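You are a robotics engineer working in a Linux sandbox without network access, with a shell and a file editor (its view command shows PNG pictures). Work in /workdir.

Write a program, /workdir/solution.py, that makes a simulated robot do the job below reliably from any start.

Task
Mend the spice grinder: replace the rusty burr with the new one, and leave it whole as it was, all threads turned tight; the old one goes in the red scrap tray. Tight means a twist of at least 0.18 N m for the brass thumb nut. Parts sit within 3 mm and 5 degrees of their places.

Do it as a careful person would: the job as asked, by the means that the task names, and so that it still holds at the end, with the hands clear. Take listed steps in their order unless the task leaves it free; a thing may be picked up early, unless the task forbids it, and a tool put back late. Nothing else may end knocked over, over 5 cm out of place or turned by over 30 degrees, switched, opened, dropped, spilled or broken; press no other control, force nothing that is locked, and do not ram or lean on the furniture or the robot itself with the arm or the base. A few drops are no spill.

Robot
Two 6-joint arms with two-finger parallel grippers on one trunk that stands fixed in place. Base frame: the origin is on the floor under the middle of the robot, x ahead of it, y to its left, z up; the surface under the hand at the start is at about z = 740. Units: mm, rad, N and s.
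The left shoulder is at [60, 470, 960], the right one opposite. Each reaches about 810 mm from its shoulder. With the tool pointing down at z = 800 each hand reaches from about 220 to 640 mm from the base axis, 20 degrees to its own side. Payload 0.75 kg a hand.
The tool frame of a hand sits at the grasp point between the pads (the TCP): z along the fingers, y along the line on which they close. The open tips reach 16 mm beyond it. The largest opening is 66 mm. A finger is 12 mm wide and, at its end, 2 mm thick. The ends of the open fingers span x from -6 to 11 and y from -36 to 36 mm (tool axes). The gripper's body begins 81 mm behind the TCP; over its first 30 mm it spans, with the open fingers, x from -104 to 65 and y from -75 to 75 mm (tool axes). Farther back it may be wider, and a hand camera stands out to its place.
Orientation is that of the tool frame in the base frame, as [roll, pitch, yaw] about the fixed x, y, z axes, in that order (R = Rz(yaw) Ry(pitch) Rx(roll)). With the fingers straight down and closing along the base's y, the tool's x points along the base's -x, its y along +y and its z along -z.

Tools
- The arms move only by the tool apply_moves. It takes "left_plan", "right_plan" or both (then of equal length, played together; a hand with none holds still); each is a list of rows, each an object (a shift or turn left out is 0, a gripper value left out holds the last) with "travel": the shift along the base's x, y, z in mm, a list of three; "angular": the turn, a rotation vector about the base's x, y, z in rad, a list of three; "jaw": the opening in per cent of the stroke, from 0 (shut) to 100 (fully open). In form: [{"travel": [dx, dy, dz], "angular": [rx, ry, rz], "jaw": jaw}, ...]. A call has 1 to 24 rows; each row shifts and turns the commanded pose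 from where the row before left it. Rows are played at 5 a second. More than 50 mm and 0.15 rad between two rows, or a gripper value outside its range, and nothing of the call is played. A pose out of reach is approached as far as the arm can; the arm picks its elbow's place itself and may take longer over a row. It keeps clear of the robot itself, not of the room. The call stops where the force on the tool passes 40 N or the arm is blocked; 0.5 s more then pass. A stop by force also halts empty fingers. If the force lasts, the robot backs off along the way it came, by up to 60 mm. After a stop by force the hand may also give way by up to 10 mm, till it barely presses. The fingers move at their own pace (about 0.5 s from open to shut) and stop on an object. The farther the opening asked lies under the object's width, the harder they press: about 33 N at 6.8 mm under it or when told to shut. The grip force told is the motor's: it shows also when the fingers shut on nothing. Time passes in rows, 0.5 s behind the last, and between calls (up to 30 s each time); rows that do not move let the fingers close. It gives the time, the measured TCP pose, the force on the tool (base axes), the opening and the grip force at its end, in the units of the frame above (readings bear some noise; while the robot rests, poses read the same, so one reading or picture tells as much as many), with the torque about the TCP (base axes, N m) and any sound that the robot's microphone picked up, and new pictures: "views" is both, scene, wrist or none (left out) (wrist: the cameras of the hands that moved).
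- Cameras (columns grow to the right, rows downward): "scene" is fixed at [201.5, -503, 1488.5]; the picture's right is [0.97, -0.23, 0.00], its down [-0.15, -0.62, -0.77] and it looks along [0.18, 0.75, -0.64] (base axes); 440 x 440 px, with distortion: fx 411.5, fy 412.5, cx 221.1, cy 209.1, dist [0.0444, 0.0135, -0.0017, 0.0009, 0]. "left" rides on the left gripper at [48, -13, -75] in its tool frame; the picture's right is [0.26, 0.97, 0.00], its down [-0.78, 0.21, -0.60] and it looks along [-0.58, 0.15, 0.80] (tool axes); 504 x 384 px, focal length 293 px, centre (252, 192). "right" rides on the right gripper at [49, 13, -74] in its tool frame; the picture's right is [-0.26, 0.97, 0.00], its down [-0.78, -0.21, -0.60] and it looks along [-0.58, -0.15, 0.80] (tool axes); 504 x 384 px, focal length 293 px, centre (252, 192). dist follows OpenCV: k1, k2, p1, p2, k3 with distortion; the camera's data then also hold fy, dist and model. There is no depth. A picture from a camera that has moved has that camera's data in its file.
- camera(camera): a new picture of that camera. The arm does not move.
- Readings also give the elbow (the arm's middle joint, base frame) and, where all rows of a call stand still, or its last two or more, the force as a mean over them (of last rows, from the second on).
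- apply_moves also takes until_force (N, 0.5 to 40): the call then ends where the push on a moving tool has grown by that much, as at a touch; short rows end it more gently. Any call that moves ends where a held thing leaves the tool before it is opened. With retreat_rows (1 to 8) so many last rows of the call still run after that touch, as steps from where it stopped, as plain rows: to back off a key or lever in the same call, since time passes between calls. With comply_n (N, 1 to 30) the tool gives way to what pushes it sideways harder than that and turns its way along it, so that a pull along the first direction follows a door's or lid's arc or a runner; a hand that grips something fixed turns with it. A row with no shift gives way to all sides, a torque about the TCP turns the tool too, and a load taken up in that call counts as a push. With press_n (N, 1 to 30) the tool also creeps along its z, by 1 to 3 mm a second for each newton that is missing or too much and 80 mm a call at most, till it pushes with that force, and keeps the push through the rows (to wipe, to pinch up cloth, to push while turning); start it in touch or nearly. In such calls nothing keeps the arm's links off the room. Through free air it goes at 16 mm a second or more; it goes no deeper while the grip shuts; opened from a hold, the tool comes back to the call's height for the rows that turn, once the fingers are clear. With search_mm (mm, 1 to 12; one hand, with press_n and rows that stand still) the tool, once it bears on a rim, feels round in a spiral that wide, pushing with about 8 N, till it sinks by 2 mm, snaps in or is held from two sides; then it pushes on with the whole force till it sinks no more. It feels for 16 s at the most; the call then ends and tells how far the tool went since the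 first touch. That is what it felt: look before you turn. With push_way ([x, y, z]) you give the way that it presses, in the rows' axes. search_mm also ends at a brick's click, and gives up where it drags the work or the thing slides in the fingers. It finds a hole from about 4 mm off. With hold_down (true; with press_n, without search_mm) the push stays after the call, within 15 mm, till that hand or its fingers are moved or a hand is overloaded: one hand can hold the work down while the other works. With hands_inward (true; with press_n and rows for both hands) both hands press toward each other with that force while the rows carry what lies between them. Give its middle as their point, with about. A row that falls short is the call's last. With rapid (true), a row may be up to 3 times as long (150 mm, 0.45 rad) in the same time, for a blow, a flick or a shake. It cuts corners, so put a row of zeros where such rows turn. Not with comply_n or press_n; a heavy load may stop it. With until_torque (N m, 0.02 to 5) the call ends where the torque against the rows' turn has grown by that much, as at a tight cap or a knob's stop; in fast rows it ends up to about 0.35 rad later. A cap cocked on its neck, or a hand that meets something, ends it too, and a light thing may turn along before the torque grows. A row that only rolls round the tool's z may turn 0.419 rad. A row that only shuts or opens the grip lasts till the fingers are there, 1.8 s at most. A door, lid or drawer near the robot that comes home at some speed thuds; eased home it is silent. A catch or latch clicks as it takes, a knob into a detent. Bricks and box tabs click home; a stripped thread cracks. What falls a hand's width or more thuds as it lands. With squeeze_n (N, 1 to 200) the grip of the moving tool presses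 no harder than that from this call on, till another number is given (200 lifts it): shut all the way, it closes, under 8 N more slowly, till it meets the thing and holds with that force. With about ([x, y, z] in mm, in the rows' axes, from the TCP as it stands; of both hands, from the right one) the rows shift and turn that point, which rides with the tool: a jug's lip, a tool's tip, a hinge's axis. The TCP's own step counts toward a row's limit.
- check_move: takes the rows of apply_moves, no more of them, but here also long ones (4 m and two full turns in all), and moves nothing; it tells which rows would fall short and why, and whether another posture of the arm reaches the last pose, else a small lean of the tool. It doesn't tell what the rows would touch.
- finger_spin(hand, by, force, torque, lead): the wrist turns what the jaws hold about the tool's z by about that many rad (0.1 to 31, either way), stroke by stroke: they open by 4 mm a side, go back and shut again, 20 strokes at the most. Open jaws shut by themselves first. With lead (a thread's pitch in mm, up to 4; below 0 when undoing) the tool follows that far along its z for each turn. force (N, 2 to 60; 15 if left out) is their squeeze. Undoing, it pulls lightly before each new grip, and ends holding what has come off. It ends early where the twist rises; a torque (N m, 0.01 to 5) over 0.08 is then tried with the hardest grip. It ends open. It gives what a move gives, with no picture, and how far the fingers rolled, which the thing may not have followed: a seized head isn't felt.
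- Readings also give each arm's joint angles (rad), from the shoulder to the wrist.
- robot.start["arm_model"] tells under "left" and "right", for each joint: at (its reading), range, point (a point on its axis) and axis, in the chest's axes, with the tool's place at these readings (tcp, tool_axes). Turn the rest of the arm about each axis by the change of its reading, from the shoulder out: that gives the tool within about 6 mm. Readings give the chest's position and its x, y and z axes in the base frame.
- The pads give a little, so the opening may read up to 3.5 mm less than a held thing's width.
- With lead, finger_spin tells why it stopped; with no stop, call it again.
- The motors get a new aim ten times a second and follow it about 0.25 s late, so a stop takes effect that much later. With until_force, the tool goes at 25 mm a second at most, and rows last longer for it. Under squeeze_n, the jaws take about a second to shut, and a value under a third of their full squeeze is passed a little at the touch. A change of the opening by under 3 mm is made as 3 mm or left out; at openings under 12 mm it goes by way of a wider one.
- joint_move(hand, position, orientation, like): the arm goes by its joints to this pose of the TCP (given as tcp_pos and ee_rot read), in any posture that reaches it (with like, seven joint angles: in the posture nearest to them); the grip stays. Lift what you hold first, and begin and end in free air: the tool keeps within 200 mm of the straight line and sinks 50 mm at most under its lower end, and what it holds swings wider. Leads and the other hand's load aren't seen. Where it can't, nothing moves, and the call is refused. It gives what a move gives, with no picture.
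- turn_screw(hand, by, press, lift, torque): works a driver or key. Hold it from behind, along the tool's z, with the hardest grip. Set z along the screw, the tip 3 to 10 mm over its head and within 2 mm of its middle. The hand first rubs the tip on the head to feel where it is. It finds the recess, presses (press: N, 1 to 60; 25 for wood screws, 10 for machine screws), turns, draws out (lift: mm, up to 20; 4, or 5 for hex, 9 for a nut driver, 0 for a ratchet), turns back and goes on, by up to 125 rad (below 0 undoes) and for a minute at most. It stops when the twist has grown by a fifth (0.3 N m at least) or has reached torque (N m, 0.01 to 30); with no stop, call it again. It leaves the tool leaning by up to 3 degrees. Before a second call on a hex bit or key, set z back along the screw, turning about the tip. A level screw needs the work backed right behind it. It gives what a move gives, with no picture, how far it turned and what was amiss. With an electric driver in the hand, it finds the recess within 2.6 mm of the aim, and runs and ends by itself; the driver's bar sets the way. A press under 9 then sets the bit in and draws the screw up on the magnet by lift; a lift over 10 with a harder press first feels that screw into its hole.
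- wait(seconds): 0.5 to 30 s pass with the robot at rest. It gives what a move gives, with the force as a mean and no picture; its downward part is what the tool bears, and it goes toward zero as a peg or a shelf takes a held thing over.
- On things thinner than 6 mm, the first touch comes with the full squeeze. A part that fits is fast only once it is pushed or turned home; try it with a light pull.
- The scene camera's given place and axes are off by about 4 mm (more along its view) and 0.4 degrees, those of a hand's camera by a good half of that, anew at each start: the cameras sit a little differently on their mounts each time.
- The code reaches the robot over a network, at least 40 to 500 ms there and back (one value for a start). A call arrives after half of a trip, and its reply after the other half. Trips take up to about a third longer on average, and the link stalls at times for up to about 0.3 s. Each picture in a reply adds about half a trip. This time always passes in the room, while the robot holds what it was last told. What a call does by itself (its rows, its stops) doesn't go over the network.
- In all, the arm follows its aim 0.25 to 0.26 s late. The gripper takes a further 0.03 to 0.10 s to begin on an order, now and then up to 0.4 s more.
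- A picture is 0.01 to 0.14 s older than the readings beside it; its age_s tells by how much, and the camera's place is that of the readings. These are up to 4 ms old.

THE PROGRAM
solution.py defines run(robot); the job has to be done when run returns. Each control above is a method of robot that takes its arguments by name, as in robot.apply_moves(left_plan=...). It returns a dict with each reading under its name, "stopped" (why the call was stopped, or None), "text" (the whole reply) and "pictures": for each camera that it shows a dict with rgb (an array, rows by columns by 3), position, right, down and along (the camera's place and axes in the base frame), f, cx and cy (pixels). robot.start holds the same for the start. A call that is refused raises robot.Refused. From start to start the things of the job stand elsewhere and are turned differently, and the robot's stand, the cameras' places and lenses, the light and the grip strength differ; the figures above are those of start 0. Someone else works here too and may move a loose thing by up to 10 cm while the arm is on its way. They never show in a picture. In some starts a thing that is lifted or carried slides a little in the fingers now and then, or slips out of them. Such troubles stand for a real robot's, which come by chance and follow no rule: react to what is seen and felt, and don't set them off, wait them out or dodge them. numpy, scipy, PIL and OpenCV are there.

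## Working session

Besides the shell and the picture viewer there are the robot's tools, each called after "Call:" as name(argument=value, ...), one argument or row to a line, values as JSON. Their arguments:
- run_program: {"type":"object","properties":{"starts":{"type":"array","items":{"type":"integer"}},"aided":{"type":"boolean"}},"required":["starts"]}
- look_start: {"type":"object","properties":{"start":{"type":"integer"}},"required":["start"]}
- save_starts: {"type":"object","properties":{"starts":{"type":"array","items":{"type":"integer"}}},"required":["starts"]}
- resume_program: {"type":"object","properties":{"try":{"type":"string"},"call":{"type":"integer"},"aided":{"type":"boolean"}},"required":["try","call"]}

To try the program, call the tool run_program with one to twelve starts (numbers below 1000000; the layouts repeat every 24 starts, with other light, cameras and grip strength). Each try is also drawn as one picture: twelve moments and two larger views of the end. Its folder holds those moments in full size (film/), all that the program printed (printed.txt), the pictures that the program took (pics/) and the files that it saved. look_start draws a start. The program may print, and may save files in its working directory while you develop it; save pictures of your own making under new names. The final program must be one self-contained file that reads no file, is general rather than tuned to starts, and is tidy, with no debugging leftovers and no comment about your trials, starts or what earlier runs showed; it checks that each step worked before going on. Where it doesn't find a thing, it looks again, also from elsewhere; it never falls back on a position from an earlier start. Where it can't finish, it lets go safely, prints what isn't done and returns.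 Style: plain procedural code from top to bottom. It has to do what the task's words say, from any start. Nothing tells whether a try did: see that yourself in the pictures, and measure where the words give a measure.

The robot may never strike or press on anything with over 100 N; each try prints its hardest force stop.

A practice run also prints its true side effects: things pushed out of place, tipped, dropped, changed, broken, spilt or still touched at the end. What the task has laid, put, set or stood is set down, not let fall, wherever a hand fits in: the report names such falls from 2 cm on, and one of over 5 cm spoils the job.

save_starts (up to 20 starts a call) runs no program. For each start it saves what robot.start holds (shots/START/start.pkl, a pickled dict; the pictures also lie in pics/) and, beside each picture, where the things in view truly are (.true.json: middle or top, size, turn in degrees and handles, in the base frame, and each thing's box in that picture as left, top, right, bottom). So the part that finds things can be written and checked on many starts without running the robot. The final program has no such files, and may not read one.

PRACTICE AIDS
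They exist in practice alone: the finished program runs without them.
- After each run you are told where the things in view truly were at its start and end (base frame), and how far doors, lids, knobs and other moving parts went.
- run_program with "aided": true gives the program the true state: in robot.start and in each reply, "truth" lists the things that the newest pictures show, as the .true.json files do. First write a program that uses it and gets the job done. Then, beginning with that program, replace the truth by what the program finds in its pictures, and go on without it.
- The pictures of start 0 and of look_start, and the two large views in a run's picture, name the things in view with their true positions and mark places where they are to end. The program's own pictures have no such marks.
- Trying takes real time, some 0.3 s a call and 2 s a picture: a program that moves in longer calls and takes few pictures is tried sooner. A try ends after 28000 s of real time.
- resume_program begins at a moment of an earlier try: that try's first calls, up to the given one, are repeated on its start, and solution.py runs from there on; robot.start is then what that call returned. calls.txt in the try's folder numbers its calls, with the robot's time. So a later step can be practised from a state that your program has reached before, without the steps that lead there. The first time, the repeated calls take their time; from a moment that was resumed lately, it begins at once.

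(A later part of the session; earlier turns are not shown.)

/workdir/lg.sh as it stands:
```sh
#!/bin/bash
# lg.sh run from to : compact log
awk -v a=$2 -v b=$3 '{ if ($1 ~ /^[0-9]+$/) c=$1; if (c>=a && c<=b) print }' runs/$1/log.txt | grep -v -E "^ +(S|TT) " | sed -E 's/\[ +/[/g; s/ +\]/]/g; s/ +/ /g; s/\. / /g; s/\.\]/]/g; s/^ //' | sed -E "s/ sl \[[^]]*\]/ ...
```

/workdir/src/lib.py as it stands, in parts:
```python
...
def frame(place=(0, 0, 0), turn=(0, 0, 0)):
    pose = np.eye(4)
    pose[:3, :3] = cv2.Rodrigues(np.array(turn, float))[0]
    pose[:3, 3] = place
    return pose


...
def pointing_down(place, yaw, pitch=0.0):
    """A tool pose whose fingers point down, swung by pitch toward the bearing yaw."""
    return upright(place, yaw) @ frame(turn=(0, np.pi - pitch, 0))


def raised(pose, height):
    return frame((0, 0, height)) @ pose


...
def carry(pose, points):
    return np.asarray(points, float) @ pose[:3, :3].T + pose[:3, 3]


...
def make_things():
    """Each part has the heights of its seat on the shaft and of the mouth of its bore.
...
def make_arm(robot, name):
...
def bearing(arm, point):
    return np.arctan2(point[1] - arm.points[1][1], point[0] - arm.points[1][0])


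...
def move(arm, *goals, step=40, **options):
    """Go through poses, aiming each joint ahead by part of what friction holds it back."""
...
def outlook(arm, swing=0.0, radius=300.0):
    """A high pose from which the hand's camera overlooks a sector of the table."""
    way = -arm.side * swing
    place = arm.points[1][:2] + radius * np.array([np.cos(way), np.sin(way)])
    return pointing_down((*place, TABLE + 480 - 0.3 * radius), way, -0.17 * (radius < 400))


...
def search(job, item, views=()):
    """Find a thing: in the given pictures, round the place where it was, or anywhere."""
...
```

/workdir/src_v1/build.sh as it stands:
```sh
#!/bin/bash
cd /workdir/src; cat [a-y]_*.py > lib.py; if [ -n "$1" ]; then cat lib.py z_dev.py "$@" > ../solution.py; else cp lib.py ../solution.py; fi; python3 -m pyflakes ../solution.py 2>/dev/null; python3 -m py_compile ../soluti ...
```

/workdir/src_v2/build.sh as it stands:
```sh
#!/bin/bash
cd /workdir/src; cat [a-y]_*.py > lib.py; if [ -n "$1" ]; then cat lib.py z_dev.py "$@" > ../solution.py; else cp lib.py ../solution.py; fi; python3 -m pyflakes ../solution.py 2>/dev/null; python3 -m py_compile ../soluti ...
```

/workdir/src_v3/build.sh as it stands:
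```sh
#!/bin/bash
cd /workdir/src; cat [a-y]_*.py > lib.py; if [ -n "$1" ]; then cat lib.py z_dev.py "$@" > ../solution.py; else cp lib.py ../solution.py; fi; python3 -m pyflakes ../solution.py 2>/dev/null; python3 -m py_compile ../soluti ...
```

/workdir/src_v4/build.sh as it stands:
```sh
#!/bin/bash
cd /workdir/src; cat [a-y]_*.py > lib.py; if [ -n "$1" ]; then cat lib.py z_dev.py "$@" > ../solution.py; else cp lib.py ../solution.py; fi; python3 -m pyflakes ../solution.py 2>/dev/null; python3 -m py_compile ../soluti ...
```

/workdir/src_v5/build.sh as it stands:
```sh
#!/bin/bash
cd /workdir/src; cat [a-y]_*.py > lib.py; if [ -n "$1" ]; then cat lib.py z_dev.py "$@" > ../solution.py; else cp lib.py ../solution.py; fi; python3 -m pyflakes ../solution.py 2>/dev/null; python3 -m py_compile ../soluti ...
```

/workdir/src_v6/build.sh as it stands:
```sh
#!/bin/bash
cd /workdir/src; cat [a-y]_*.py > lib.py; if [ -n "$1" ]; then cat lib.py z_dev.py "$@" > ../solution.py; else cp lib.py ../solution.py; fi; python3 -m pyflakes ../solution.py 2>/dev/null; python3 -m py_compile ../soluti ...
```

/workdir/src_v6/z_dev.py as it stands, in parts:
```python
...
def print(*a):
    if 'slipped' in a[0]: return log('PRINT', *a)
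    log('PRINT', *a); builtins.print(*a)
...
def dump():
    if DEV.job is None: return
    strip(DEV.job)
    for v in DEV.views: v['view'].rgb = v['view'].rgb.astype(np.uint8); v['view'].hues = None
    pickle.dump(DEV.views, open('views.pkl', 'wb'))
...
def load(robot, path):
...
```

```bash
cd /workdir; ./lg.sh 046_start109 205 300 190; grep -E "^==|^ +(S|TT) " runs/046_start109/log.txt | sed -n 40,100p | cut -c1-150
```

```text
205 380.8 l nudge/settle [388.4 154 913.8] q5 -1.26 w 46.5 F [-1 0.2 -0.2] M [2 -2 -5] 
206 382.1 l nudge/settle [388.9 152.7 913.7] q5 -1.26 w 46.5 F [1.6 -0.9 0] M [4 -2 0] 
207 383.4 l nudge/settle [389.1 152.5 913.6] q5 -1.25 w 46.5 F [2 -1.4 0.5] M [5 2 -2] 
208 384.9 l set_jaw/close_on [387.8 152.9 913.8] q5 -1.25 w 20.1 F [0 -0.5 1.1] M [-6 -10 -3] 
209 387.5 l draw_off/take [386.2 152.5 949.3] q5 -1.25 w 20.1 F [-0.8 -0.4 -3.1] M [-1 -2 3] rel [-2.2 -0.5 135.5] [0.4 1.2 -0.1]
210 388.6 l draw_off/take [388.5 152.6 958.3] q5 -1.26 w 20.1 F [1.2 -1.3 -3] M [1 3 1] rel [1.1 -0.3 144.4] [-0.3 0.3 -0]
211 392.3 l draw_off/take [387.1 153.1 1029.1] q5 -1.26 w 20.1 F [-0.8 -0.7 -4.5] M [-4 -1 1] rel [-0.3 -0.4 215.2] [-0.3 0.4 -0.2]
212 396.4 l travel/set_down [313.9 -24.1 859] q5 -0.05 w 20.1 F [1.3 -0.7 -0.9] M [1 -1 2] 
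STOP 213 stopped in row 17 (left hand): the force on the tool changed by as much as was asked; the commanded pose now lies on the row's line, as far along as the tool got
213 401.0 l lower/set_down [312.6 -20 811.6] q5 -0.05 w 20.1 F [0.3 1.9 -1] M [-5 -10 -4] 
214 402.2 l set_jaw/let_go [312.8 -21.1 810.9] q5 -0.05 w 40.2 F [1.8 -1.2 0] M [5 -4 3] 
215 403.9 l set_down/put [310.5 -19.3 854.2] q5 -0.06 w 40.2 F [0.6 0.5 -1.3] M [-1 -4 3] 
== done hopper: call 215 t 403.9 real 343 cpu 39
216 405.3 l set_jaw/reach_for [311.2 -19.2 856.1] q5 -0.06 w 44.1 F [-1.3 0.8 -1.3] M [-6 2 4] 
217 409.1 l travel/reach_for [390.3 155 940.1] q5 0.05 w 44.1 F [1 -0.3 1.1] M [3 3 1] 
218 409.9 l reset_aim/reach_for [389.2 156.2 935.2] q5 0.05 w 44.1 F [0.3 0.8 -1.1] M [-3 -2 2] 
219 410.8 l steady_look/reach_for [389.1 156.2 934.9] q5 0.05 w 44.1 F [-0.7 0.3 0.7] M [-1 -1 -2] 
fit 220 ['grinder'] share 0.79 moved [-0.7 -0.3 0.1] [0.4 -0.3 0.5]
221 412.6 l reach_for/take [391.7 155 896.9] q5 0.06 w 44.1 F [0.1 0 1] M [-3 4 2] 
222 413.9 l nudge/settle [388.6 154.7 894.8] q5 0.06 w 44.1 F [1.8 -2.1 0.4] M [1 -3 -2] 
223 415.0 l settle/reach_for [388.3 153.8 896.2] q5 0.06 w 44.1 F [1.7 -0.4 -1] M [-1 0 -2] 
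224 416.2 l nudge/settle [389 153.6 898.8] q5 0.06 w 44.1 F [1.2 0.2 -1.4] M [-2 -2 -1] 
225 418.2 l reach_for/take [390.8 150.3 884] q5 0.06 w 44.1 F [0.3 -0.5 1.3] M [1 0 -2] 
226 419.1 l steady_look/reach_for [390.8 150.4 883.8] q5 0.06 w 44.1 F [-0.1 -0.8 1.1] M [3 1 0] 
fit 227 ['grinder'] share 0.67 moved [-0.7 -0.1 0.1] [-0 -0 0.3]
228 420.7 l settle/reach_for [389 155.1 874.9] q5 0.06 w 44.1 F [-0.4 -0.8 0.7] M [8 0 5] 
229 422.0 l nudge/settle [388.6 156.1 872.6] q5 0.05 w 44.1 F [-1.4 0.3 0] M [3 -5 3] 
230 423.3 l nudge/settle [390.3 155.2 872.4] q5 0.05 w 44.1 F [-1 0.6 -0.2] M [-1 0 -1] 
231 424.6 l nudge/settle [390.8 154.6 873] q5 0.05 w 44.1 F [-1.4 0.5 -0.5] M [-4 4 3] 
232 425.8 l nudge/settle [390.8 154.9 873.3] q5 0.05 w 44.1 F [0 0.8 -0.5] M [0 4 1] 
233 427.3 l set_jaw/close_on [391 153 874.8] q5 0.06 w 16.8 F [0.1 -0.6 0.5] M [1 5 2] 
234 432.2 l draw_off/take [389.1 153.4 968.5] q5 0.05 w 16.8 F [0.4 -0.5 -2] M [-3 -5 -1] rel [-2.5 -0.9 193.7] [0.2 0.7 -0.1]
235 433.3 l draw_off/take [391.6 153.5 975.4] q5 0.05 w 16.8 F [-0.2 0.4 -2.7] M [-2 1 2] rel [0.1 0.2 200.6] [0.1 0.3 -0]
236 434.9 l draw_off/take [392.7 155 990.5] q5 0.05 w 16.8 F [0.5 -0.6 -2.1] M [-2 -1 0] rel [0.7 1.8 215.7] [-0.1 -0.1 0.3]
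237 440.4 l travel/set_down [234.9 -100.6 816.4] q5 -0.85 w 16.8 F [-1.3 6.4 -1.6] M [2 6 1] 
STOP 238 stopped in row 3 (left hand): the force on the tool changed by as much as was asked; the commanded pose now lies on the row's line, as far along as the tool got
238 441.7 l lower/set_down [235.3 -97.7 798.6] q5 -0.85 w 16.8 F [1.1 -2.8 -1.1] M [-1 4 1] 
239 444.5 l lower/set_down [232.8 -94.4 770.4] q5 -0.84 w 16.8 F [-0.5 3.4 2.2] M [9 1 0] 
240 445.8 l set_jaw/let_go [233.4 -95 770.3] q5 -0.84 w 37.8 F [0.1 2.1 1.7] M [1 6 -4] 
241 447.6 l set_down/put [232.5 -95 814.5] q5 -0.84 w 37.8 F [1.3 -3.2 -0.8] M [0 0 3] 
243 456.6 l travel/use [355.2 467.7 1137.9] q5 -0.05 w 37.8 F [-2.2 -1.3 -1.2] M [-2 -1 -3] 
244 457.9 r set_jaw/reach_for [356.4 -473.4 1131.9] q5 0.04 w 44.1 F [0.3 -0.2 0.3] M [1 1 0] 
246 465.4 r travel/reach_for [232.2 -84.6 827.8] q5 0.35 w 44.1 F [-0.6 0.7 1.9] M [-2 -1 1] 
247 466.3 r reset_aim/reach_for [231.6 -86.3 824.7] q5 0.35 w 44.1 F [0.5 0.5 1.3] M [-1 -2 -1] 
248 467.2 r steady_look/reach_for [231.5 -86.4 824.6] q5 0.35 w 44.1 F [0.9 0.7 -0.3] M [-1 4 0] 
fit 249 ['rusty burr'] share 0.89 moved [-5.5 -2 1.3] [-0 -0.1 -0.8]
250 468.6 r reach_for/take [229.6 -92.3 799.2] q5 0.36 w 44.1 F [0.6 0 1] M [-1 6 0] 
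TEXT 251 right hand out of reach, approached as far as the arm can: row 3 (row 3: the arm would meet the robot's body; short by 4.0 mm and 0.0 rad)
251 469.9 r reach_for/take [229.7 -93.2 789.5] q5 0.36 w 44.1 F [0.5 0.8 1.1] M [-3 7 1] 
252 470.8 r steady_look/reach_for [229.8 -93.3 789.4] q5 0.37 w 44.1 F [-0.1 0 0.1] M [-2 6 -2] 
fit 253 ['rusty burr'] share 0.87 moved [0.2 -0.2 1.4] [0 -0.2 -0]
TEXT 254 right hand out of reach, approached as far as the arm can: row 1 (row 1: the arm would meet the robot's body; short by 8.0 mm and 0.0 rad)
254 472.0 r settle/reach_for [229.8 -93.5 789.2] q5 0.37 w 44.1 F [0.7 0.8 1] M [-6 10 -4] 
TEXT 255 right hand out of reach, approached as far as the arm can: row 1 (row 1: the arm would meet the robot's body; short by 7.0 mm and 0.0 rad)
255 472.9 r settle/reach_for [229.8 -93.6 789.1] q5 0.37 w 44.1 F [0.3 -0.5 1.6] M [-5 9 1] 
TEXT 256 right hand out of reach, approached as far as the arm can: row 1 (row 1: the arm would meet the robot's body; short by 8.0 mm and 0.0 rad)
256 473.8 r settle/reach_for [229.9 -93.7 789] q5 0.37 w 44.1 F [0.4 -0.3 1.3] M [-1 12 -2] 
TEXT 257 right hand out of reach, approached as far as the arm can: row 1 (row 1: the arm would meet the robot's body; short by 8.0 mm and 0.0 rad)
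257 474.7 r settle/reach_for [229.8 -93.8 788.7] q5 0.37 w 44.1 F [1 0.4 0.5] M [-3 10 -1] 
TEXT 258 right hand out of reach, approached as far as the arm can: row 1 (row 1: the arm would meet the robot's body; short by 6.0 mm and 0.0 rad)
258 475.6 r settle/reach_for [229.8 -94 788.6] q5 0.37 w 44.1 F [0.2 0.8 1.7] M [0 11 -4] 
259 477.3 r reach_for/take [228.2 -97.7 830.2] q5 0.37 w 44.1 F [-0.5 0.9 -1.1] M [4 1 -1] 
260 479.3 r set_jaw/reach_for [228.5 -97.6 831.2] q5 0.37 w 44.1 F [0.1 0.2 -1.4] M [6 1 0] 
261 480.6 r travel/reach_for [231.3 -91.9 833.2] q5 0.11 w 44.1 F [0.5 -0.3 0] M [1 7 -4] 
262 481.5 r reset_aim/reach_for [230.5 -93.1 830.6] q5 0.11 w 44.1 F [-0.1 0.3 0.7] M [1 1 2] 
263 482.4 r steady_look/reach_for [230.6 -93.5 830] q5 0.11 w 44.1 F [0.6 0.5 1.1] M [0 2 0] 
fit 264 ['rusty burr'] share 0.00 moved [0 0 0] [0 0 0]
fit 264 ['rusty burr'] share 0.17 moved [7 0.1 0] [0 0 -2.2]
PRINT the fingers did not get round the rusty burr; trying again
265 485.1 r back_off/persist [228.4 -95.8 933.1] q5 0.11 w 44.1 F [0 0.5 -1.8] M [2 -1 3] 
== lost rusty burr: call 265 t 485.1 real 402 cpu 44
LOST at [-159.4 -248.9 -0.1]
266 487.2 r travel/look_at [208.8 -136.9 1021.2] q5 0.04 w 44.1 F [0.3 1.5 0] M [-1 2 -2] 
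267 488.1 r steady_look/look_at [208.8 -137.2 1021.1] q5 0.04 w 44.1 F [0.6 2.1 1.2] M [-2 2 -3] 
269 492.4 r travel/look_at [185.9 -81.4 1020.6] q5 1.54 w 44.1 F [-0.2 -2.8 -1.1] M [0 -1 2] 
270 493.3 r steady_look/look_at [186 -81.3 1020.7] q5 1.54 w 44.1 F [-0.2 -2 -1.2] M [0 0 3] 
273 501.3 r travel/look_at [266.8 -119.8 1021.3] q5 -1.47 w 44.1 F [-1.5 -1.8 -0.9] M [6 1 -1] 
274 502.2 r steady_look/look_at [267.5 -120.2 1021.1] q5 -1.48 w 44.1 F [-0.6 -1.7 -0.3] M [0 6 -4] 
276 508.8 r travel/look_at [302.8 -105.7 855.9] q5 0.04 w 44.1 F [-0.1 0 0.2] M [-4 5 2] 
277 509.7 r steady_look/look_at [302.7 -105.6 855.2] q5 0.04 w 44.1 F [0.3 -0.4 0.2] M [1 3 1] 
fit 278 ['rusty burr'] share 0.83 moved [-0.4 -0 1.1] [-0 -0 7.8]
fit 278 ['rusty burr'] share 0.26 moved [-0.4 0.4 -0.1] [-0 0 4.5]
fit 278 ['rusty burr'] share 0.25 moved [-0.2 -0.7 -0] [0 -0 -1.2]
== found rusty burr: call 278 t 509.7 real 419 cpu 46
279 512.4 r set_jaw/reach_for [302.4 -105.8 854.8] q5 0.04 w 44.1 F [-0.3 -0.7 0.7] M [-2 2 2] 
280 516.6 r travel/reach_for [318.1 -104.9 832.8] q5 -1.49 w 44.1 F [0.3 0.5 -0.4] M [-1 3 2] 
281 517.5 r reset_aim/reach_for [317.1 -106.5 830.2] q5 -1.49 w 44.1 F [0.7 0.7 1.2] M [0 1 2] 
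282 518.3 r steady_look/reach_for [317 -106.7 830] q5 -1.49 w 44.1 F [-0.1 0.6 1.1] M [2 1 -2] 
fit 283 ['rusty burr'] share 0.77 moved [0.2 -0.4 1.6] [0.1 -0.1 6.1]
284 519.9 r reach_for/take [314.7 -102.7 797.4] q5 -1.59 w 44.1 F [-0.8 -1.5 1.2] M [-3 3 2] 
285 521.0 r settle/reach_for [317.5 -98.7 800.3] q5 -1.59 w 44.1 F [-0.3 -1.2 -0.5] M [6 -2 0] 
286 522.8 r reach_for/take [312.7 -89.9 782.3] q5 -1.59 w 44.1 F [0.6 -1.2 0.7] M [-4 -1 -1] 
287 523.7 r steady_look/reach_for [312.6 -89.9 782.1] q5 -1.59 w 44.1 F [1 -0.3 1.5] M [-2 4 -3] 
fit 288 ['rusty burr'] share 0.83 moved [0.1 0 1.2] [0.3 -0.1 0]
289 525.3 r nudge/settle [309.8 -90.5 777.9] q5 -1.61 w 44.1 F [-0.3 -1 0.8] M [4 -5 -6] 
290 526.6 r nudge/settle [309.6 -92.4 775.5] q5 -1.61 w 44.1 F [-0.1 -0.2 1.7] M [1 1 -1] 
291 527.9 r nudge/settle [310.3 -92.1 775.2] q5 -1.61 w 44.1 F [0.4 0.4 0.1] M [1 -1 1] 
292 529.3 r nudge/settle [311.8 -91.6 775.2] q5 -1.60 w 44.1 F [0.5 1.4 0] M [-1 0 1] 
293 530.6 r set_jaw/close_on [313.7 -93 777.3] q5 -1.60 w 17.1 F [1.4 -0.5 -0.1] M [5 -2 2] 
294 531.9 r take/deliver [310.7 -94.3 797.9] q5 -1.57 w 17.1 F [0.2 -0.2 -3.1] M [2 -2 0] 
296 539.3 r travel/put_in_tray [470.8 -265.9 893.3] q5 0.33 w 17.1 F [-1.1 -0.5 -0.6] M [-2 6 -1] 
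297 540.1 r steady_look/put_in_tray [471.2 -266 893.5] q5 0.33 w 17.1 F [-1.8 -0.2 -0.1] M [-2 3 3] 
T rusty burr [-0.2 2.2 -2.5] tool [0.4 2.2 2.5] yaw -88.8 tilt 1 vs 0.4
fit 298 ['scrap tray'] share 0.66 moved [-0.9 -0.6 3.6] [0 -0.1 0.4]
299 541.5 r travel/set_down [474.5 -265.9 828.4] q5 0.37 w 17.1 F [-0.6 -0.4 -0.5] M [2 3 1] 
STOP 300 stopped in row 17 (right hand): the force on the tool changed by as much as was asked; the commanded pose now lies on the row's line, as far along as the tool got
300 545.7 r lower/set_down [470.5 -266.7 782.2] q5 0.38 w 17.1 F [1.2 0.4 2.1] M [8 -18 3] 
      S new burr table [ 575.9 -119.   740.1] yaw -42.1 tilt 0.0
      S hopper grinder [388.4 155.3 840.7] yaw -22.5 tilt 0.4
      S crank table [474.3 506.9 740. ] yaw 5.1 tilt 0.0
      S thumb nut table [444.6 312.1 740.1] yaw 144.6 tilt 0.0
      S scrap tray table [ 474.1 -266.3  740. ] yaw -90.2 tilt 0.0
      S left [-1.2 -0.3 -0.1  1.1  1.1  3.4] [-1.   0.2  0. ] [ 0.1  0.1 -0. ]
      S right [-0.7 -0.2 -0.3  3.  -0.6 -2.1] [-0.9  1.9 -2.6] [-0.2 -0.2 -0. ]
       TT spice grinder base [386.0, 150.0, 838.0] -23.0 0 [740.0, 936.0]
       TT new burr [571.0, -123.0, 758.0] 47.0 0 [740.0, 776.0]
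       TT copper hopper [386.0, 151.0, 876.0] -23.0 0 [840.0, 912.0]
       TT grinder crank [521.0, 505.0, 761.0] 5.0 0 [740.0, 782.0]
       TT brass thumb nut [445.0, 306.0, 750.0] 49.0 0 [740.0, 761.0]
       TT rusty burr [386.0, 150.0, 858.0] -23.0 0 [840.0, 876.0]
       TT leaflet [681.0, 147.0, 873.0] -90.0 0 [740.0, 1005.0]
       TT red scrap tray [470.0, -270.0, 755.0] -90.0 0 [740.0, 770.0]
== done hopper: call 215 t 403.9 real 343 cpu 39
      S grinder table [389.3 155.4 740.5] yaw -22.9 tilt 0.3
      S rusty burr grinder [388.8 155.5 840.5] yaw -22.9 tilt 0.3
      S new burr table [ 575.9 -119.   740.1] yaw -42.1 tilt 0.0
      S hopper table [311.4 -17.3 740.1] yaw 27.2 tilt 0.0
      S crank table [474.3 506.9 740. ] yaw 5.1 tilt 0.0
      S thumb nut table [444.6 312.1 740.1] yaw 144.6 tilt 0.0
      S scrap tray table [ 474.1 -266.3  740. ] yaw -90.2 tilt 0.0
      S left [-1.2 -0.3 -0.1  1.1  1.1  3.4] [-1.   0.2  0. ] [ 0.1  0.1 -0. ]
      S right [-0.7 -0.2 -0.3  3.  -0.6 -2.1] [-0.9  1.9 -2.6] [-0.2 -0.2 -0. ]
       TT spice grinder base [386.0, 150.0, 838.0] -23.0 0 [740.0, 936.0]
       TT new burr [571.0, -123.0, 758.0] 47.0 0 [740.0, 776.0]
       TT copper hopper [304.0, -22.0, 776.0] 27.0 0 [740.0, 812.0]
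       TT grinder crank [521.0, 505.0, 761.0] 5.0 0 [740.0, 782.0]
       TT brass thumb nut [445.0, 306.0, 750.0] 49.0 0 [740.0, 761.0]
       TT rusty burr [386.0, 150.0, 858.0] -23.0 0 [840.0, 876.0]
       TT leaflet [681.0, 147.0, 873.0] -90.0 0 [740.0, 1005.0]
       TT red scrap tray [470.0, -270.0, 755.0] -90.0 0 [740.0, 770.0]
== lost rusty burr: call 265 t 485.1 real 402 cpu 44
      S grinder table [388.5 155.7 740.1] yaw -22.1 tilt 0.0
      S rusty burr lost [229.1 -93.1 740. ] yaw -103.0 tilt 0.0
      S new burr table [ 575.9 -119.   740.1] yaw -42.1 tilt 0.0
      S hopper table [311.4 -17.3 740.1] yaw 27.2 tilt 0.0
      S crank table [474.3 506.9 740. ] yaw 5.1 tilt 0.0
      S thumb nut table [444.6 312.1 740.1] yaw 144.6 tilt 0.0
      S scrap tray table [ 474.1 -266.3  740. ] yaw -90.2 tilt 0.0
      S left [-1.2 -0.3 -0.1  1.1  1.1  3.4] [-1.   0.2  0. ] [ 0.1  0.1 -0. ]
      S right [-0.7 -0.2 -0.3  3.  -0.6 -2.1] [-0.9  1.9 -2.6] [-0.2 -0.2 -0. ]
       TT spice grinder base [386.0, 150.0, 838.0] -23.0 0 [740.0, 936.0]
       TT new burr [571.0, -123.0, 758.0] 47.0 0 [740.0, 776.0]
       TT copper hopper [304.0, -22.0, 776.0] 27.0 0 [740.0, 812.0]
       TT grinder crank [521.0, 505.0, 761.0] 5.0 0 [740.0, 782.0]
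       TT brass thumb nut [445.0, 306.0, 750.0] 49.0 0 [740.0, 761.0]
       TT rusty burr [308.0, -95.0, 758.0] -99.0 0 [740.0, 776.0]
       TT leaflet [681.0, 147.0, 873.0] -90.0 0 [740.0, 1005.0]
       TT red scrap tray [470.0, -270.0, 755.0] -90.0 0 [740.0, 770.0]
== found rusty burr: call 278 t 509.7 real 419 cpu 46
      S grinder table [388.5 155.7 740.1] yaw -22.1 tilt 0.0
      S rusty burr table [311.9 -91.8 740. ] yaw -15.2 tilt 0.0
      S new burr table [ 575.9 -119.   740.1] yaw -42.1 tilt 0.0
      S hopper table [311.4 -17.3 740.1] yaw 27.2 tilt 0.0
      S crank table [474.3 506.9 740. ] yaw 5.1 tilt 0.0
      S thumb nut table [444.6 312.1 740.1] yaw 144.6 tilt 0.0
      S scrap tray table [ 474.1 -266.3  740. ] yaw -90.2 tilt 0.0
      S left [-1.2 -0.3 -0.1  1.1  1.1  3.4] [-1.   0.2  0. ] [ 0.1  0.1 -0. ]
      S right [-0.7 -0.2 -0.3  3.  -0.6 -2.1] [-0.9  1.9 -2.6] [-0.2 -0.2 -0. ]
```

```bash
cd /workdir/src; cat > x8.py <<'EOF'
def run(robot):
    import re
    job = make_things(); job.arms = []
    out = []
    for name in ('right',):
        arm = make_arm(robot, name)
        _use = [a for a in ('left', 'right') if a != name][0]
        other = make_arm(robot, _use)
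        move(other, outlook(other))
        move(arm, outlook(arm))
        first = True
        for y, z, roll, (pw, pitch) in product((-470, -350, -250, -170, -90, 0, 80), (752, 778, 815, 880, 960), (0, 0.8, -0.8, 1.57, -1.57, 2.3, -2.3), ((0, 0), (0, 0.45), (np.pi, 0.45))):
            if pitch and (z not in (752, 778) or roll not in (0, 1.57, -1.57)): continue
            poses = []
            for x in 340 - 10 * np.arange(23):
                b = bearing(arm, (250, y))
                poses.append(pointing_down((x, y, z), b + pw, pitch) @ frame(turn=(0, 0, roll - pw)))
            path = [arm.aim, raised(poses[0], 60)] + poses
            rows = [{"travel": s[:3].round(3).tolist(), "angular": s[3:].round(5).tolist()} for s in map(gap, path, path[1:])]
            try: r = robot.check_move(**{name + '_plan': rows}); text = r['text']
            except robot.Refused as e: text = 'REFUSED ' + str(e)
            if first: builtins.print(text); first = False
            out.append((name, y, z, roll, pw, pitch, np.array(poses), text))
    pickle.dump(out, open('probe.pkl', 'wb'))
EOF
./build.sh x8.py; echo ok
```

```text
ok
```

Call:
run_program(
  starts=[109],
  aided=true,
)

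```text
start 109: the program ran to its end; ended at 61 s after 333 calls; force stops 0; side effects: none; picture: runs/047_start109/film.png
truly, at the start (base frame, mm): spice grinder base middle [389.0, 151.0, 838.0], turned -20.0 degrees; new burr middle [571.0, -123.0, 758.0], turned 47.0 degrees; copper hopper middle [389.0, 151.0, 876.0], turned -20.0 degrees; grinder crank middle [430.0, 136.0, 933.0], turned -20.0 degrees; brass thumb nut middle [389.0, 151.0, 934.0], turned -20.0 degrees; rusty burr middle [389.0, 151.0, 858.0], turned -20.0 degrees; scrap top [470.0, -270.0, 744.0], turned -90.0 degrees; leaflet middle [681.0, 147.0, 873.0], turned -90.0 degrees; red scrap tray middle [470.0, -270.0, 755.0], turned -90.0 degrees
truly, at the end (base frame, mm): spice grinder base middle [389.0, 151.0, 838.0], turned -20.0 degrees; new burr middle [571.0, -123.0, 758.0], turned 47.0 degrees; copper hopper middle [389.0, 151.0, 876.0], turned -20.0 degrees; grinder crank middle [430.0, 136.0, 933.0], turned -20.0 degrees; brass thumb nut middle [389.0, 151.0, 934.0], turned -20.0 degrees; rusty burr middle [389.0, 151.0, 858.0], turned -20.0 degrees; scrap top [470.0, -270.0, 744.0], turned -90.0 degrees; red scrap tray middle [470.0, -270.0, 755.0], turned -90.0 degrees
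right hand would fall short: row 13, 14, 15, 16, 17, 18, 19, 20, 21, 22, 23, 24 (row 13: the arm would meet the robot's body; short by 12.0 mm and 0.0 rad; no clear posture reaches the last pose from here)
```

```bash
cd /workdir; cat > /tmp/pr.py <<'EOF'
import pickle,re,numpy as np,collections
out=pickle.load(open('runs/047_start109/probe.pkl','rb'))
tab=collections.defaultdict(dict)
for name,y,z,roll,pw,pitch,poses,text in out:
    m=re.search(r"\(row (\d+): ([^;]*); short by ([\d.]+)",text)
    if m:
        i=int(m.group(1))-2; x=340-10*i+float(m.group(3))
        s=f"{x:4.0f}{'B' if 'body' in m.group(2) else '?'}"
        if 'body' not in m.group(2): tab['why'][m.group(2)]=1
    else: s='  -  ' if 'REF' not in text else ' REF '
    tab[(round(pw,1),pitch,z,y)][roll]=s
print(tab.pop('why',None))
for k in sorted(tab): print(k, ' '.join(tab[k].get(r,'     ') for r in (-2.3,-1.57,-0.8,0,0.8,1.57,2.3)))
EOF
python3 /tmp/pr.py
```

```text
{'joint 6 at its end (1 is at the shoulder)': 1, "the arm can't take that pose from this posture": 1, 'joint 2 at its end (1 is at the shoulder)': 1, 'joint 2, 5 at its end (1 is at the shoulder)': 1, 'joint 5 at its end (1 is at the shoulder)': 1, 'the arm is stretched': 1}
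(0, 0, 752, -470)  247B  254B  243B  242B  243B  254B  248B
(0, 0, 752, -350)  221B  250B  255B  238B  238B  249B  255B
(0, 0, 752, -250)  420?  241B  255B  245B  244B  239B  255B
(0, 0, 752, -170)  432?  232B  255B  251B  244B  234B  255B
(0, 0, 752, -90)  450?  229B  255B  252B  244B  230B  254B
(0, 0, 752, 0)  471?  225B  254B  252B  242B  234B  252B
(0, 0, 752, 80)  495?  373?  368?  371?  371?  371?  370?
(0, 0, 778, -470)  241B  246B  240B  233B  239B  247B  244B
(0, 0, 778, -350)  221B  243B  242B  234B  220B  243B  242B
(0, 0, 778, -250)  416?  238B  241B  242B  209B  239B  240B
(0, 0, 778, -170)  430?  232B  243B  244B  218B  234B  244B
(0, 0, 778, -90)  447?  229B  244B  245B  223B  229B  244B
(0, 0, 778, 0)  470?  225B  244B  244B  226B  226B  244B
(0, 0, 778, 80)  493?  377?  372?  375?  375?  373?  373?
(0, 0, 815, -470)  233B  238B  231B  221B  233B  240B  231B
(0, 0, 815, -350)  206B  229B  230B  219B  205B  229B  230B
(0, 0, 815, -250)  413?  221B  229B  227B  196B  222B  230B
(0, 0, 815, -170)  426?  218B  229B  230B  204B  218B  230B
(0, 0, 815, -90)  443?  214B  229B  230B  209B  214B  230B
(0, 0, 815, 0)  467?  211B  229B  230B  210B  210B  230B
(0, 0, 815, 80)  490?  386?  383?  385?  383?  383?  382?
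(0, 0, 880, -470)  206B  209B  205B  180B  207B  208B  203B
(0, 0, 880, -350)  155B  154B   -    127B  156B  150B   -  
(0, 0, 880, -250)  406?   -     -     -     -     -     -  
(0, 0, 880, -170)  419?   -     -     -     -     -     -  
(0, 0, 880, -90)  437?   -     -     -     -     -     -  
(0, 0, 880, 0)  462?   -     -     -     -     -     -  
(0, 0, 880, 80)  485?  410?  411?  409?  407?  406?  405?
(0, 0, 960, -470)  145B  154B  152B   -    148B  154B  148B
(0, 0, 960, -350)   -     -     -     -     -     -     -  
(0, 0, 960, -250)  398?   -     -     -     -     -     -  
(0, 0, 960, -170)  413?   -     -     -     -     -     -  
(0, 0, 960, -90)  434?   -     -     -     -     -     -  
(0, 0, 960, 0)  458?   -     -     -     -     -     -  
(0, 0, 960, 80)  483?  456?  453?  451?  448?  446?  446?
(0, 0.45, 752, -470)        290B        272B        290B      
(0, 0.45, 752, -350)        390?        280?        278B      
(0, 0.45, 752, -250)        370?        272?        262B      
(0, 0.45, 752, -170)        320?        271B        251B      
(0, 0.45, 752, -90)        298B        271B        249B      
(0, 0.45, 752, 0)        298B        270B        248B      
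(0, 0.45, 752, 80)        296B        267B        248B      
(0, 0.45, 778, -470)        288B        274B        288B      
(0, 0.45, 778, -350)        363?        266B        277B      
(0, 0.45, 778, -250)        342?        256B        261B      
(0, 0.45, 778, -170)        254?        260B        251?      
(0, 0.45, 778, -90)        246B        254B        240B      
(0, 0.45, 778, 0)        239B        252B        234B      
(0, 0.45, 778, 80)        235B        252B        229B      
(3.1, 0.45, 752, -470)        216B        192B        216B      
(3.1, 0.45, 752, -350)        221B        214B        220B      
(3.1, 0.45, 752, -250)        225B        226B        219B      
(3.1, 0.45, 752, -170)        239B        230B        219B      
(3.1, 0.45, 752, -90)        249B        236B        218B      
(3.1, 0.45, 752, 0)        397?        390?        386?      
(3.1, 0.45, 752, 80)        494?        482?        474?      
(3.1, 0.45, 778, -470)        218B        192B        218B      
(3.1, 0.45, 778, -350)        221B        214B        218B      
(3.1, 0.45, 778, -250)        218B        226B        216B      
(3.1, 0.45, 778, -170)        215B        230B        214B      
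(3.1, 0.45, 778, -90)        212B        232B        212B      
(3.1, 0.45, 778, 0)        399?        391?        387?      
(3.1, 0.45, 778, 80)        497?        484?        476?      
```

```bash
cd /workdir; cat relay.py; cat off.py; cat > /tmp/pr2.py <<'EOF'
import pickle,re,numpy as np,itertools
exec(open('/workdir/src/lib.py').read())
out=pickle.load(open('runs/047_start109/probe.pkl','rb'))
D=[]
for name,y,z,roll,pw,pitch,poses,text in out:
    m=re.search(r"\(row (\d+): ([^;]*); short by ([\d.]+)",text)
    if m and 'body' in m.group(2) and z<850:
        i=int(m.group(1))-2; x=340-10*i+float(m.group(3)); P=poses[0].copy(); P[0,3]=x; D.append((P,y,z,roll,pw,pitch))
def lim(P,balls,zt):
    p=carry(P,balls[:,:3]); r=balls[:,3]; h=np.maximum(0,p[:,2]-zt)
    return np.where(h<r,p[:,0]-np.sqrt(np.maximum(0,r*r-h*h)),1e3).min()
for width in (40,66):
    balls = [(x, side * (width / 2 + y), z, radius) for x, y, z, radius in ((3, 1, 12, 5), (2, 4, -2, 9), (0, 9, -20, 14), (0, 17, -45, 20)) for side in (-1, 1)]
    balls += [(x, y, -96, 17) for x in np.linspace(-89, 50, 7) for y in np.linspace(-60, 60, 6)]
    balls=np.array(balls+[(49,13,-74,24),(0,0,-140,50),(0,0,-200,50)],float)
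    for zt in (800,815,830,845,860):
        L=np.array([lim(d[0],balls,zt) for d in D]); print(width,zt,np.percentile(L,[0,10,50,90,100]).round())
for back in (0,20,40,60,80):
    L=np.array([min(carry(d[0],(0,0,0))[0]+e,carry(d[0],(0,0,-back))[0]) for d in D for e in (20,)]); print('axis',back,np.percentile(L,[0,10,50,90,95,100]).round())
EOF
python3 /tmp/pr2.py
```

```text
exec(open('/workdir/off.py').read())
import glob,re,copy,time
def state(d,tag):
    m=[re.search(r'call (\d+)',l)[1] for l in open(d+'/log.txt') if l.startswith('== '+tag)]
    if not m: return None
    job=pickle.load(open(f'{d}/state_{m[0]}.pkl','rb')); new=make_things()
    for a,b in zip(job.things,new.things): vars(a).update({k:v for k,v in vars(b).items() if k not in ('pose','place')})
    for k,v in vars(new).items(): vars(job).setdefault(k,v)
    return job
def plan(job,part,where):
    s=''
    for n in range(5):
        try:
            arm,grip=choose_grip(job,part,where)
            s+=f' {arm.name[0]}{lean_of(part.pose@inv(grip)):.2f}'
            arm.held,arm.grip,part.place=part,grip,'hand'
            cost,pose=best_place(job,arm,part,grip,where)
            if cost<=(6 if where=='grinder' else 1e9): arm.held=None; return n,s
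            taker=nearest_arm(job,job.tray.pose[:3,3]) if where=='tray' else job.main
            pose=parking_place(job,arm,taker)
        except DeadEnd as e: return 9,s+' '+str(e)
        part.pose=pose; part.place='table'; arm.held=None; part.giver=None if arm is taker else arm; s+=f'({pose[0,3]:.0f},{pose[1,3]:.0f} r{room_at(job,pose[None,:3,3])[0]:.0f})'
    return 8,s
dirs={}
for d in sorted(glob.glob('runs/02[567]_*')+glob.glob('runs/031_*')):
    if state(d,'done rusty'): dirs[int(d.split('start')[1])%24]=d
if __name__=='__main__':
  half=int(sys.argv[1]); N=int(sys.argv[2])
  for L,d in sorted(dirs.items()):
    if L%2!=half: continue
    rng=np.random.default_rng(L)
    for tag,name,where in (('done hopper','old','tray'),('done rusty','new','grinder')):
        for k in range(N):
            job=state(d,tag); part=getattr(job,name)
            if k:
                p0=part.pose[:2,3] if name=='new' else (job.base.pose[:2,3]+job.tray.pose[:2,3])/2
                for _ in range(200):
                    p=np.r_[p0+rng.uniform(-110,110,2),TABLE]
                    if room_at(job,p[None])[0]>25 and distance(p[None],obstacles(job,[part.name]))[0]>45: break
                part.pose=upright(p,rng.uniform(-3,3)); part.place='table'
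            p=part.pose[:2,3].round(); n,s=plan(job,part,where)
            print(L,name,k,n,p,s,flush=True)
import pickle,sys,numpy as np,cv2
exec(open('/workdir/src/lib.py').read())
np.set_printoptions(precision=2, suppress=True, linewidth=200)
def dress(view,h=False):
    view.rgb=view.rgb.astype(np.float32); red, green, blue = cv2.split(view.rgb + 4)
    yellow = (green > 1.25 * blue) & (green > 0.7 * red) & (green < 1.1 * red) & (green > 70)
    view.table = np.median(view.rgb[yellow], axis=0) if yellow.sum() > 500 else COLOURS[0]
    if h: view.hues = hues(view.rgb / view.table)
def views_of(run):
    V=pickle.load(open(f'/workdir/runs/{run}/views.pkl','rb'))
    for v in V: dress(v['view'])
    return V
def overlay(view,scene,others=(),scale=2,col=(0,255,0)):
    im=cv2.resize(np.clip(255*(view.rgb/255)**0.7,0,255).astype(np.uint8)[...,::-1],None,fx=scale,fy=scale,interpolation=cv2.INTER_CUBIC)
    if scene:
        P,_=outline(view.eye,scene); s=pixels(view,P); d=carry(inv(view.eye),P)[:,2]
        met,_=cast(view.eye,list(scene)+list(others),rays(view,s))
        for p in s[(met>d-3)&in_sight(view,s)]: cv2.circle(im,tuple(((p+0.5)*scale-0.5).round().astype(int)),0 if scale<3 else 1,col,-1)
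    return im
40 800 [146. 182. 199. 208. 222.]
40 815 [141. 171. 192. 200. 215.]
40 830 [105. 153. 187. 198. 208.]
40 845 [102. 142. 172. 190. 207.]
40 860 [102. 133. 160. 179. 201.]
66 800 [146. 178. 191. 200. 222.]
66 815 [141. 171. 185. 191. 215.]
66 830 [105. 153. 178. 187. 208.]
66 845 [102. 142. 170. 181. 207.]
66 860 [102. 133. 159. 174. 201.]
axis 0 [192. 215. 238. 260. 275. 298.]
axis 20 [196. 218. 236. 255. 268. 295.]
axis 40 [196. 220. 238. 255. 263. 291.]
axis 60 [196. 220. 239. 255. 260. 288.]
axis 80 [196. 220. 238. 254. 255. 285.]
```

```bash
cd /workdir; cat /tmp/ed.py; grep -n "blocked" src/[a-i]_*.py; cat src/b_parts.py | sed -n 85,133p; cat src/h_shaft.py
```

```text
def sub(f, a, b, n=1):
    s=open(f).read(); assert s.count(a)>=1, (f,a); 
    assert n!=1 or s.count(a)==1, (f,a,s.count(a))
    open(f,'w').write(s.replace(a,b))
def cut(f, start, end, new):
    s=open(f).read(); i=s.index(start); j=s.index(end,i+1) if end else len(s)
    open(f,'w').write(s[:i]+new+s[j:])
src/b_parts.py:106:                           main=None, blocked=[], room=np.full(GRID.shape[:2], 200.0))
src/g_hand.py:91:    taken = obstacles(job) + [(pose, -30, 30) for pose in job.blocked]
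src/g_hand.py:177:        job.blocked.append(frame(pose[:3, 3]))
    crank = thing("crank", [
        lathe("iron", [(0, 0), (11, 0), (11, 12), (0, 12)]),
        box("iron", (0, 85), (-5.7, 5.7), (3.5, 9.5)),
        lathe("iron", [(0, 1.5), (8.8, 1.5), (8.8, 11.5), (0, 11.5)], (85, 0)),
        lathe("knob", [(6.3, 11.5), (9.7, 22), (13, 29), (13, 35), (12.2, 39), (8, 42), (0, 43)],
              (85, 0)),
    ], (-12, -13, 0), (98, 13, 42), "iron", 1, 0.6, seat=172, bore=0, proud=8)
    add_lie(crank, 0, 0, (0, 0, 11.3), 22)
    for spin in (-90, 90):
        add_lie(crank, 82, spin, (85, 0, 32), 25)
    walls = [box("red", (x, x + 2), (-49, 49), (0, 30)) for x in (-64, 62)]
    walls += [box("red", (-64, 64), (y, y + 2), (0, 30)) for y in (-49, 47)]
    tray = thing("scrap tray", walls + [box("red", (-64, 64), (-49, 49), (0, TRAY_FLOOR))],
                 (-65, -50, 0), (65, 50, 30), "red", 2, 0.5)
    old = make_burr("rusty burr", "rust", "rust", "copper")
    new = make_burr("new burr", "mirror", "steel", "steel")
    nut = make_nut()
    for part in (old, hopper, crank, nut):
        part.place = "grinder"
    return SimpleNamespace(base=base, hopper=hopper, crank=crank, nut=nut, tray=tray,
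                           old=old, new=new, things=[base, old, new, hopper, crank, nut, tray],
                           main=None, blocked=[], room=np.full(GRID.shape[:2], 200.0))


def grinder(job):
    """The base and the parts that are on it."""
    return [job.base] + [part for part in job.things if part.place == "grinder"]


def scene_of(things):
    return [(item.solids if item.place in ("grinder", "hand") else item.lie.solids, item.pose)
            for item in things if item.pose is not None]


def moved(scene, motion):
    return [(solids, motion @ pose) for solids, pose in scene]


def finger_corners(width, side, sections):
    """Corners of a finger between cross-sections (z, x range, y range outside the pad)."""
    return [(x, side * (width / 2 + y), z) for z, xs, ys in sections for y in ys for x in xs]


FINGER_TIP = (16.4, (-1.5, 8.4), (0.1, 1.8))
FINGER = (FINGER_TIP, (-45, (-22.8, 21), (5.8, 27.9)))
FINGER_COVERS = ((FINGER_TIP, (-62, (-28.7, 24.5), (7, 35))),
                 ((-24, (0, 24), (0, 32)), (-40, (0, 30), (0, 36)), (-58, (-20, 30), (4, 36))))


# ---------------------------------------------------------------- work on the shaft

def height_of(part):
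    return part.pose[2, 3] - TABLE


def on_shaft(job, height, yaw):
    """An upright pose on the shaft's axis."""
    return upright(carry(job.base.pose, (0, 0, height)), yaw)


def draw_off(job, arm):
    """Lift the held part straight up and off the shaft."""
    part = arm.held
    yaw = yaw_of(part.pose)
    for height in (STUD_TOP - part.bore + 4, STUD_TOP + 20):
        for _ in range(6):
            if height_of(part) > height - 4:
                break
            move(arm, on_shaft(job, height, yaw) @ inv(arm.grip), step=5, until_force=14)
        else:
            lower(arm, on_shaft(job, part.seat, yaw))
            let_go(arm, "lost")
            raise Trouble(f"the {part.name} sticks on the shaft")


def off_shaft(job, part):
    """The level shift that would bring a part onto the shaft's axis."""
    return np.r_[job.base.pose[:2, 3] - part.pose[:2, 3], 0]


def feel_round(job, arm, radius):
    """Lead the part round the shaft's axis in a widening spiral while it bears lightly."""
    rows, middle = np.arange(22), frame(off_shaft(job, arm.held)) @ arm.aim
    radii = radius * np.minimum(1, 0.3 + rows / 22)
    shifts = ring(radii, min(0, arm.force[2] - 4) * 1.5, rows * np.pi / 4)
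    play(arm, [frame(shift) @ middle for shift in shifts] + [middle] * 2)


def slide_on(job, arm, turn):
    """Thread the held part onto the shaft and push it home; tell whether it went."""
    part = arm.held
    travel(job, arm, on_shaft(job, STUD_TOP + 30, yaw_of(job.base.pose) + turn) @ inv(arm.grip))
    entry = STUD_TOP - part.bore + 8
    for height in (STUD_TOP + 15, entry):
        view = steady_look(arm)
        if not locate(job, view, job.base) and height > entry:
            search(job, job.base)
            return False
        if part is job.new:         # the round neck may have rolled between the pads
            motion, _ = fit(view, scene_of([part]), [], raised(part.pose, part.high[2]),
                            (2, 2, 1, 0.01, 0.01, 0.15), (4, 3, 2, 2))
            arm.grip = arm.grip @ upright((0, 0, 0), 0.4 * yaw_of(motion))
        yaw = yaw_of(job.base.pose) + turn
        settle(arm, on_shaft(job, height, yaw) @ inv(arm.grip), 0.8, 7)
    home = on_shaft(job, NUT_FREE if part is job.nut else part.seat, yaw)
    sagged = 3.5 if part is job.nut else 8      # the part may hang lower in the fingers than it did
    for radius, leeway in ((0, 2.5), (5, 2.5), (7, 2.5), (9, 2.5), (11, sagged)):
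        if radius:
            feel_round(job, arm, radius)
        if lower(arm, home) < leeway:
            if norm(off_shaft(job, part)) < 6:
                return True
            break
    draw_off(job, arm)
    return False


def read_shaft(job, view, part):
    """Measure how high and how turned a part sits on the shaft; tell whether it is seen there."""
    turn = yaw_of(part.pose) - yaw_of(job.base.pose)
    part.place, part.lie = "grinder", part.lies[0]
    part.pose = on_shaft(job, part.seat, yaw_of(part.pose))
    locate(job, view, job.base)
    tries = []
    for height in {part.seat, part.seat + 6, part.seat + 11, max(part.seat, SHOULDER - part.bore)}:
        pose = on_shaft(job, height, yaw_of(job.base.pose) + turn)
        motion, share = fit(view, [(part.solids, pose)], rest_of(job, [part]), pose,
                            (0.5, 0.5, 2, 0.01, 0.1 if part is job.crank else 0.01, 0.1))
        pose = motion @ pose
        tries.append((share - np.clip(0.01 * (pose[2, 3] - TABLE - part.seat - 1), 0, 0.07), pose))
    share, pose = max(tries, key=lambda one: one[0])
    part.pose = on_shaft(job, pose[2, 3] - TABLE, yaw_of(pose))
    if share < 0.3:
        part.place = "lost"
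    return share >= 0.3


def roll(arm, angle, pace=0.41, **options):
    """Turn the tool about its own axis; angles above zero screw in."""
    turns = np.linspace(0, angle, int(abs(angle) / pace) + 2)[1:]
    play(arm, [arm.aim @ frame(turn=(0, 0, turn)) for turn in turns], **options)


def regrip_nut(job, arm, wrist, height):
    """Open, swing the wrist to an angle, centre the fingers on the nut and close again."""
    def grasp():
        place = carry(job.nut.pose, job.nut.lie.handle)
        return pointing_down(place, yaw_of(tool(arm)) + np.pi) @ frame(-np.array(job.nut.lie.pad))

    if arm.held:
        let_go(arm, "grinder")
    job.nut.pose = raised(job.base.pose, height)
    for _ in range(3):
        if tool(arm)[2, 3] < grasp()[2, 3] - 2:     # the fingertips have to pass over the crank
            move(arm, raised(grasp(), 2), step=4)
    roll(arm, arm.angles[5] - wrist)
    locate(job, steady_look(arm), job.base)
    settle(arm, grasp(), 1.3)
    close_on(arm, job.nut)


def unscrew(job, arm):
    """Turn the nut till it can be lifted."""
    height = height_of(job.nut)
    for stroke in range(15):
        regrip_nut(job, arm, -SWING / 2, height)
        if stroke or height < NUT_FREE - 1.2:
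            roll(arm, -SWING)
            height = min(height + PITCH * SWING / (2 * np.pi), NUT_FREE)
        if height > NUT_FREE - 1.2:
            before = tool(arm)
            move(arm, raised(before, 7), step=2)
            if tool(arm)[2, 3] > before[2, 3] + 3.5:
                return
            move(arm, raised(before, -2), step=2)
    let_go(arm, "grinder")
    raise Trouble("the thumb nut does not come off")


def feels_tight(arm):
    """Turn on in small steps; tell whether the twist has reached its mark twice running."""
    twists = [0]
    for _ in range(6):
        roll(arm, 0.05)
        twists.append(arm.moment[2])
        if min(twists[-2:]) > TWIST:
            return True
    return False


def tighten(job, arm):
    """Run the nut down its thread till it is tight."""
    height, tight = NUT_FREE, False
    for _ in range(16):
        regrip_nut(job, arm, SWING / 2, height)
        roll(arm, SWING, 0.41 if height > job.nut.seat + 2 else 0.17, until_torque=0.2)
        height = max(height - PITCH * (SWING / 2 - arm.angles[5]) / (2 * np.pi), job.nut.seat)
        tight = (arm.stopped or arm.moment[2] > 0.2) and feels_tight(arm)
        if tight:
            break
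    let_go(arm, "grinder")
    if not tight or height > job.nut.seat + 2.5:
        raise Trouble("the thumb nut does not run down tight")


def check_seat(job, arm, part, height, turn):
    """Lift the hand and see that a part sits at this height and turn."""
    move(arm, raised(tool(arm), 45), step=12)
    seen = read_shaft(job, steady_look(arm), part)
    move(arm, raised(tool(arm), max(0, TABLE + STUD_TOP + 40 - tool(arm)[2, 3])), step=15)
    seat = on_shaft(job, height, yaw_of(job.base.pose) + turn)
    error = gap(seat, part.pose)
    askew = part.folds <= 2 and abs(error[5]) > 0.065
    if not seen or askew or error[2] > part.proud:
        raise Trouble(f"the {part.name} does not sit right")
    part.pose = seat


def mount(job, arm):
    """Put the held part in its seat, if it is held fit for that, and see that it sits right."""
    part = arm.held
    cost, seat = best_place(job, arm, part, arm.grip, "grinder")
    if cost > 6:
        return
    turn = yaw_of(seat) - yaw_of(job.base.pose)
    if not slide_on(job, arm, turn):
        return
    let_go(arm, "grinder")
    if part is job.nut:
        check_seat(job, arm, part, NUT_FREE, turn)
        tighten(job, reach_for(job, part, "table"))
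    check_seat(job, arm, part, part.seat, turn)
```

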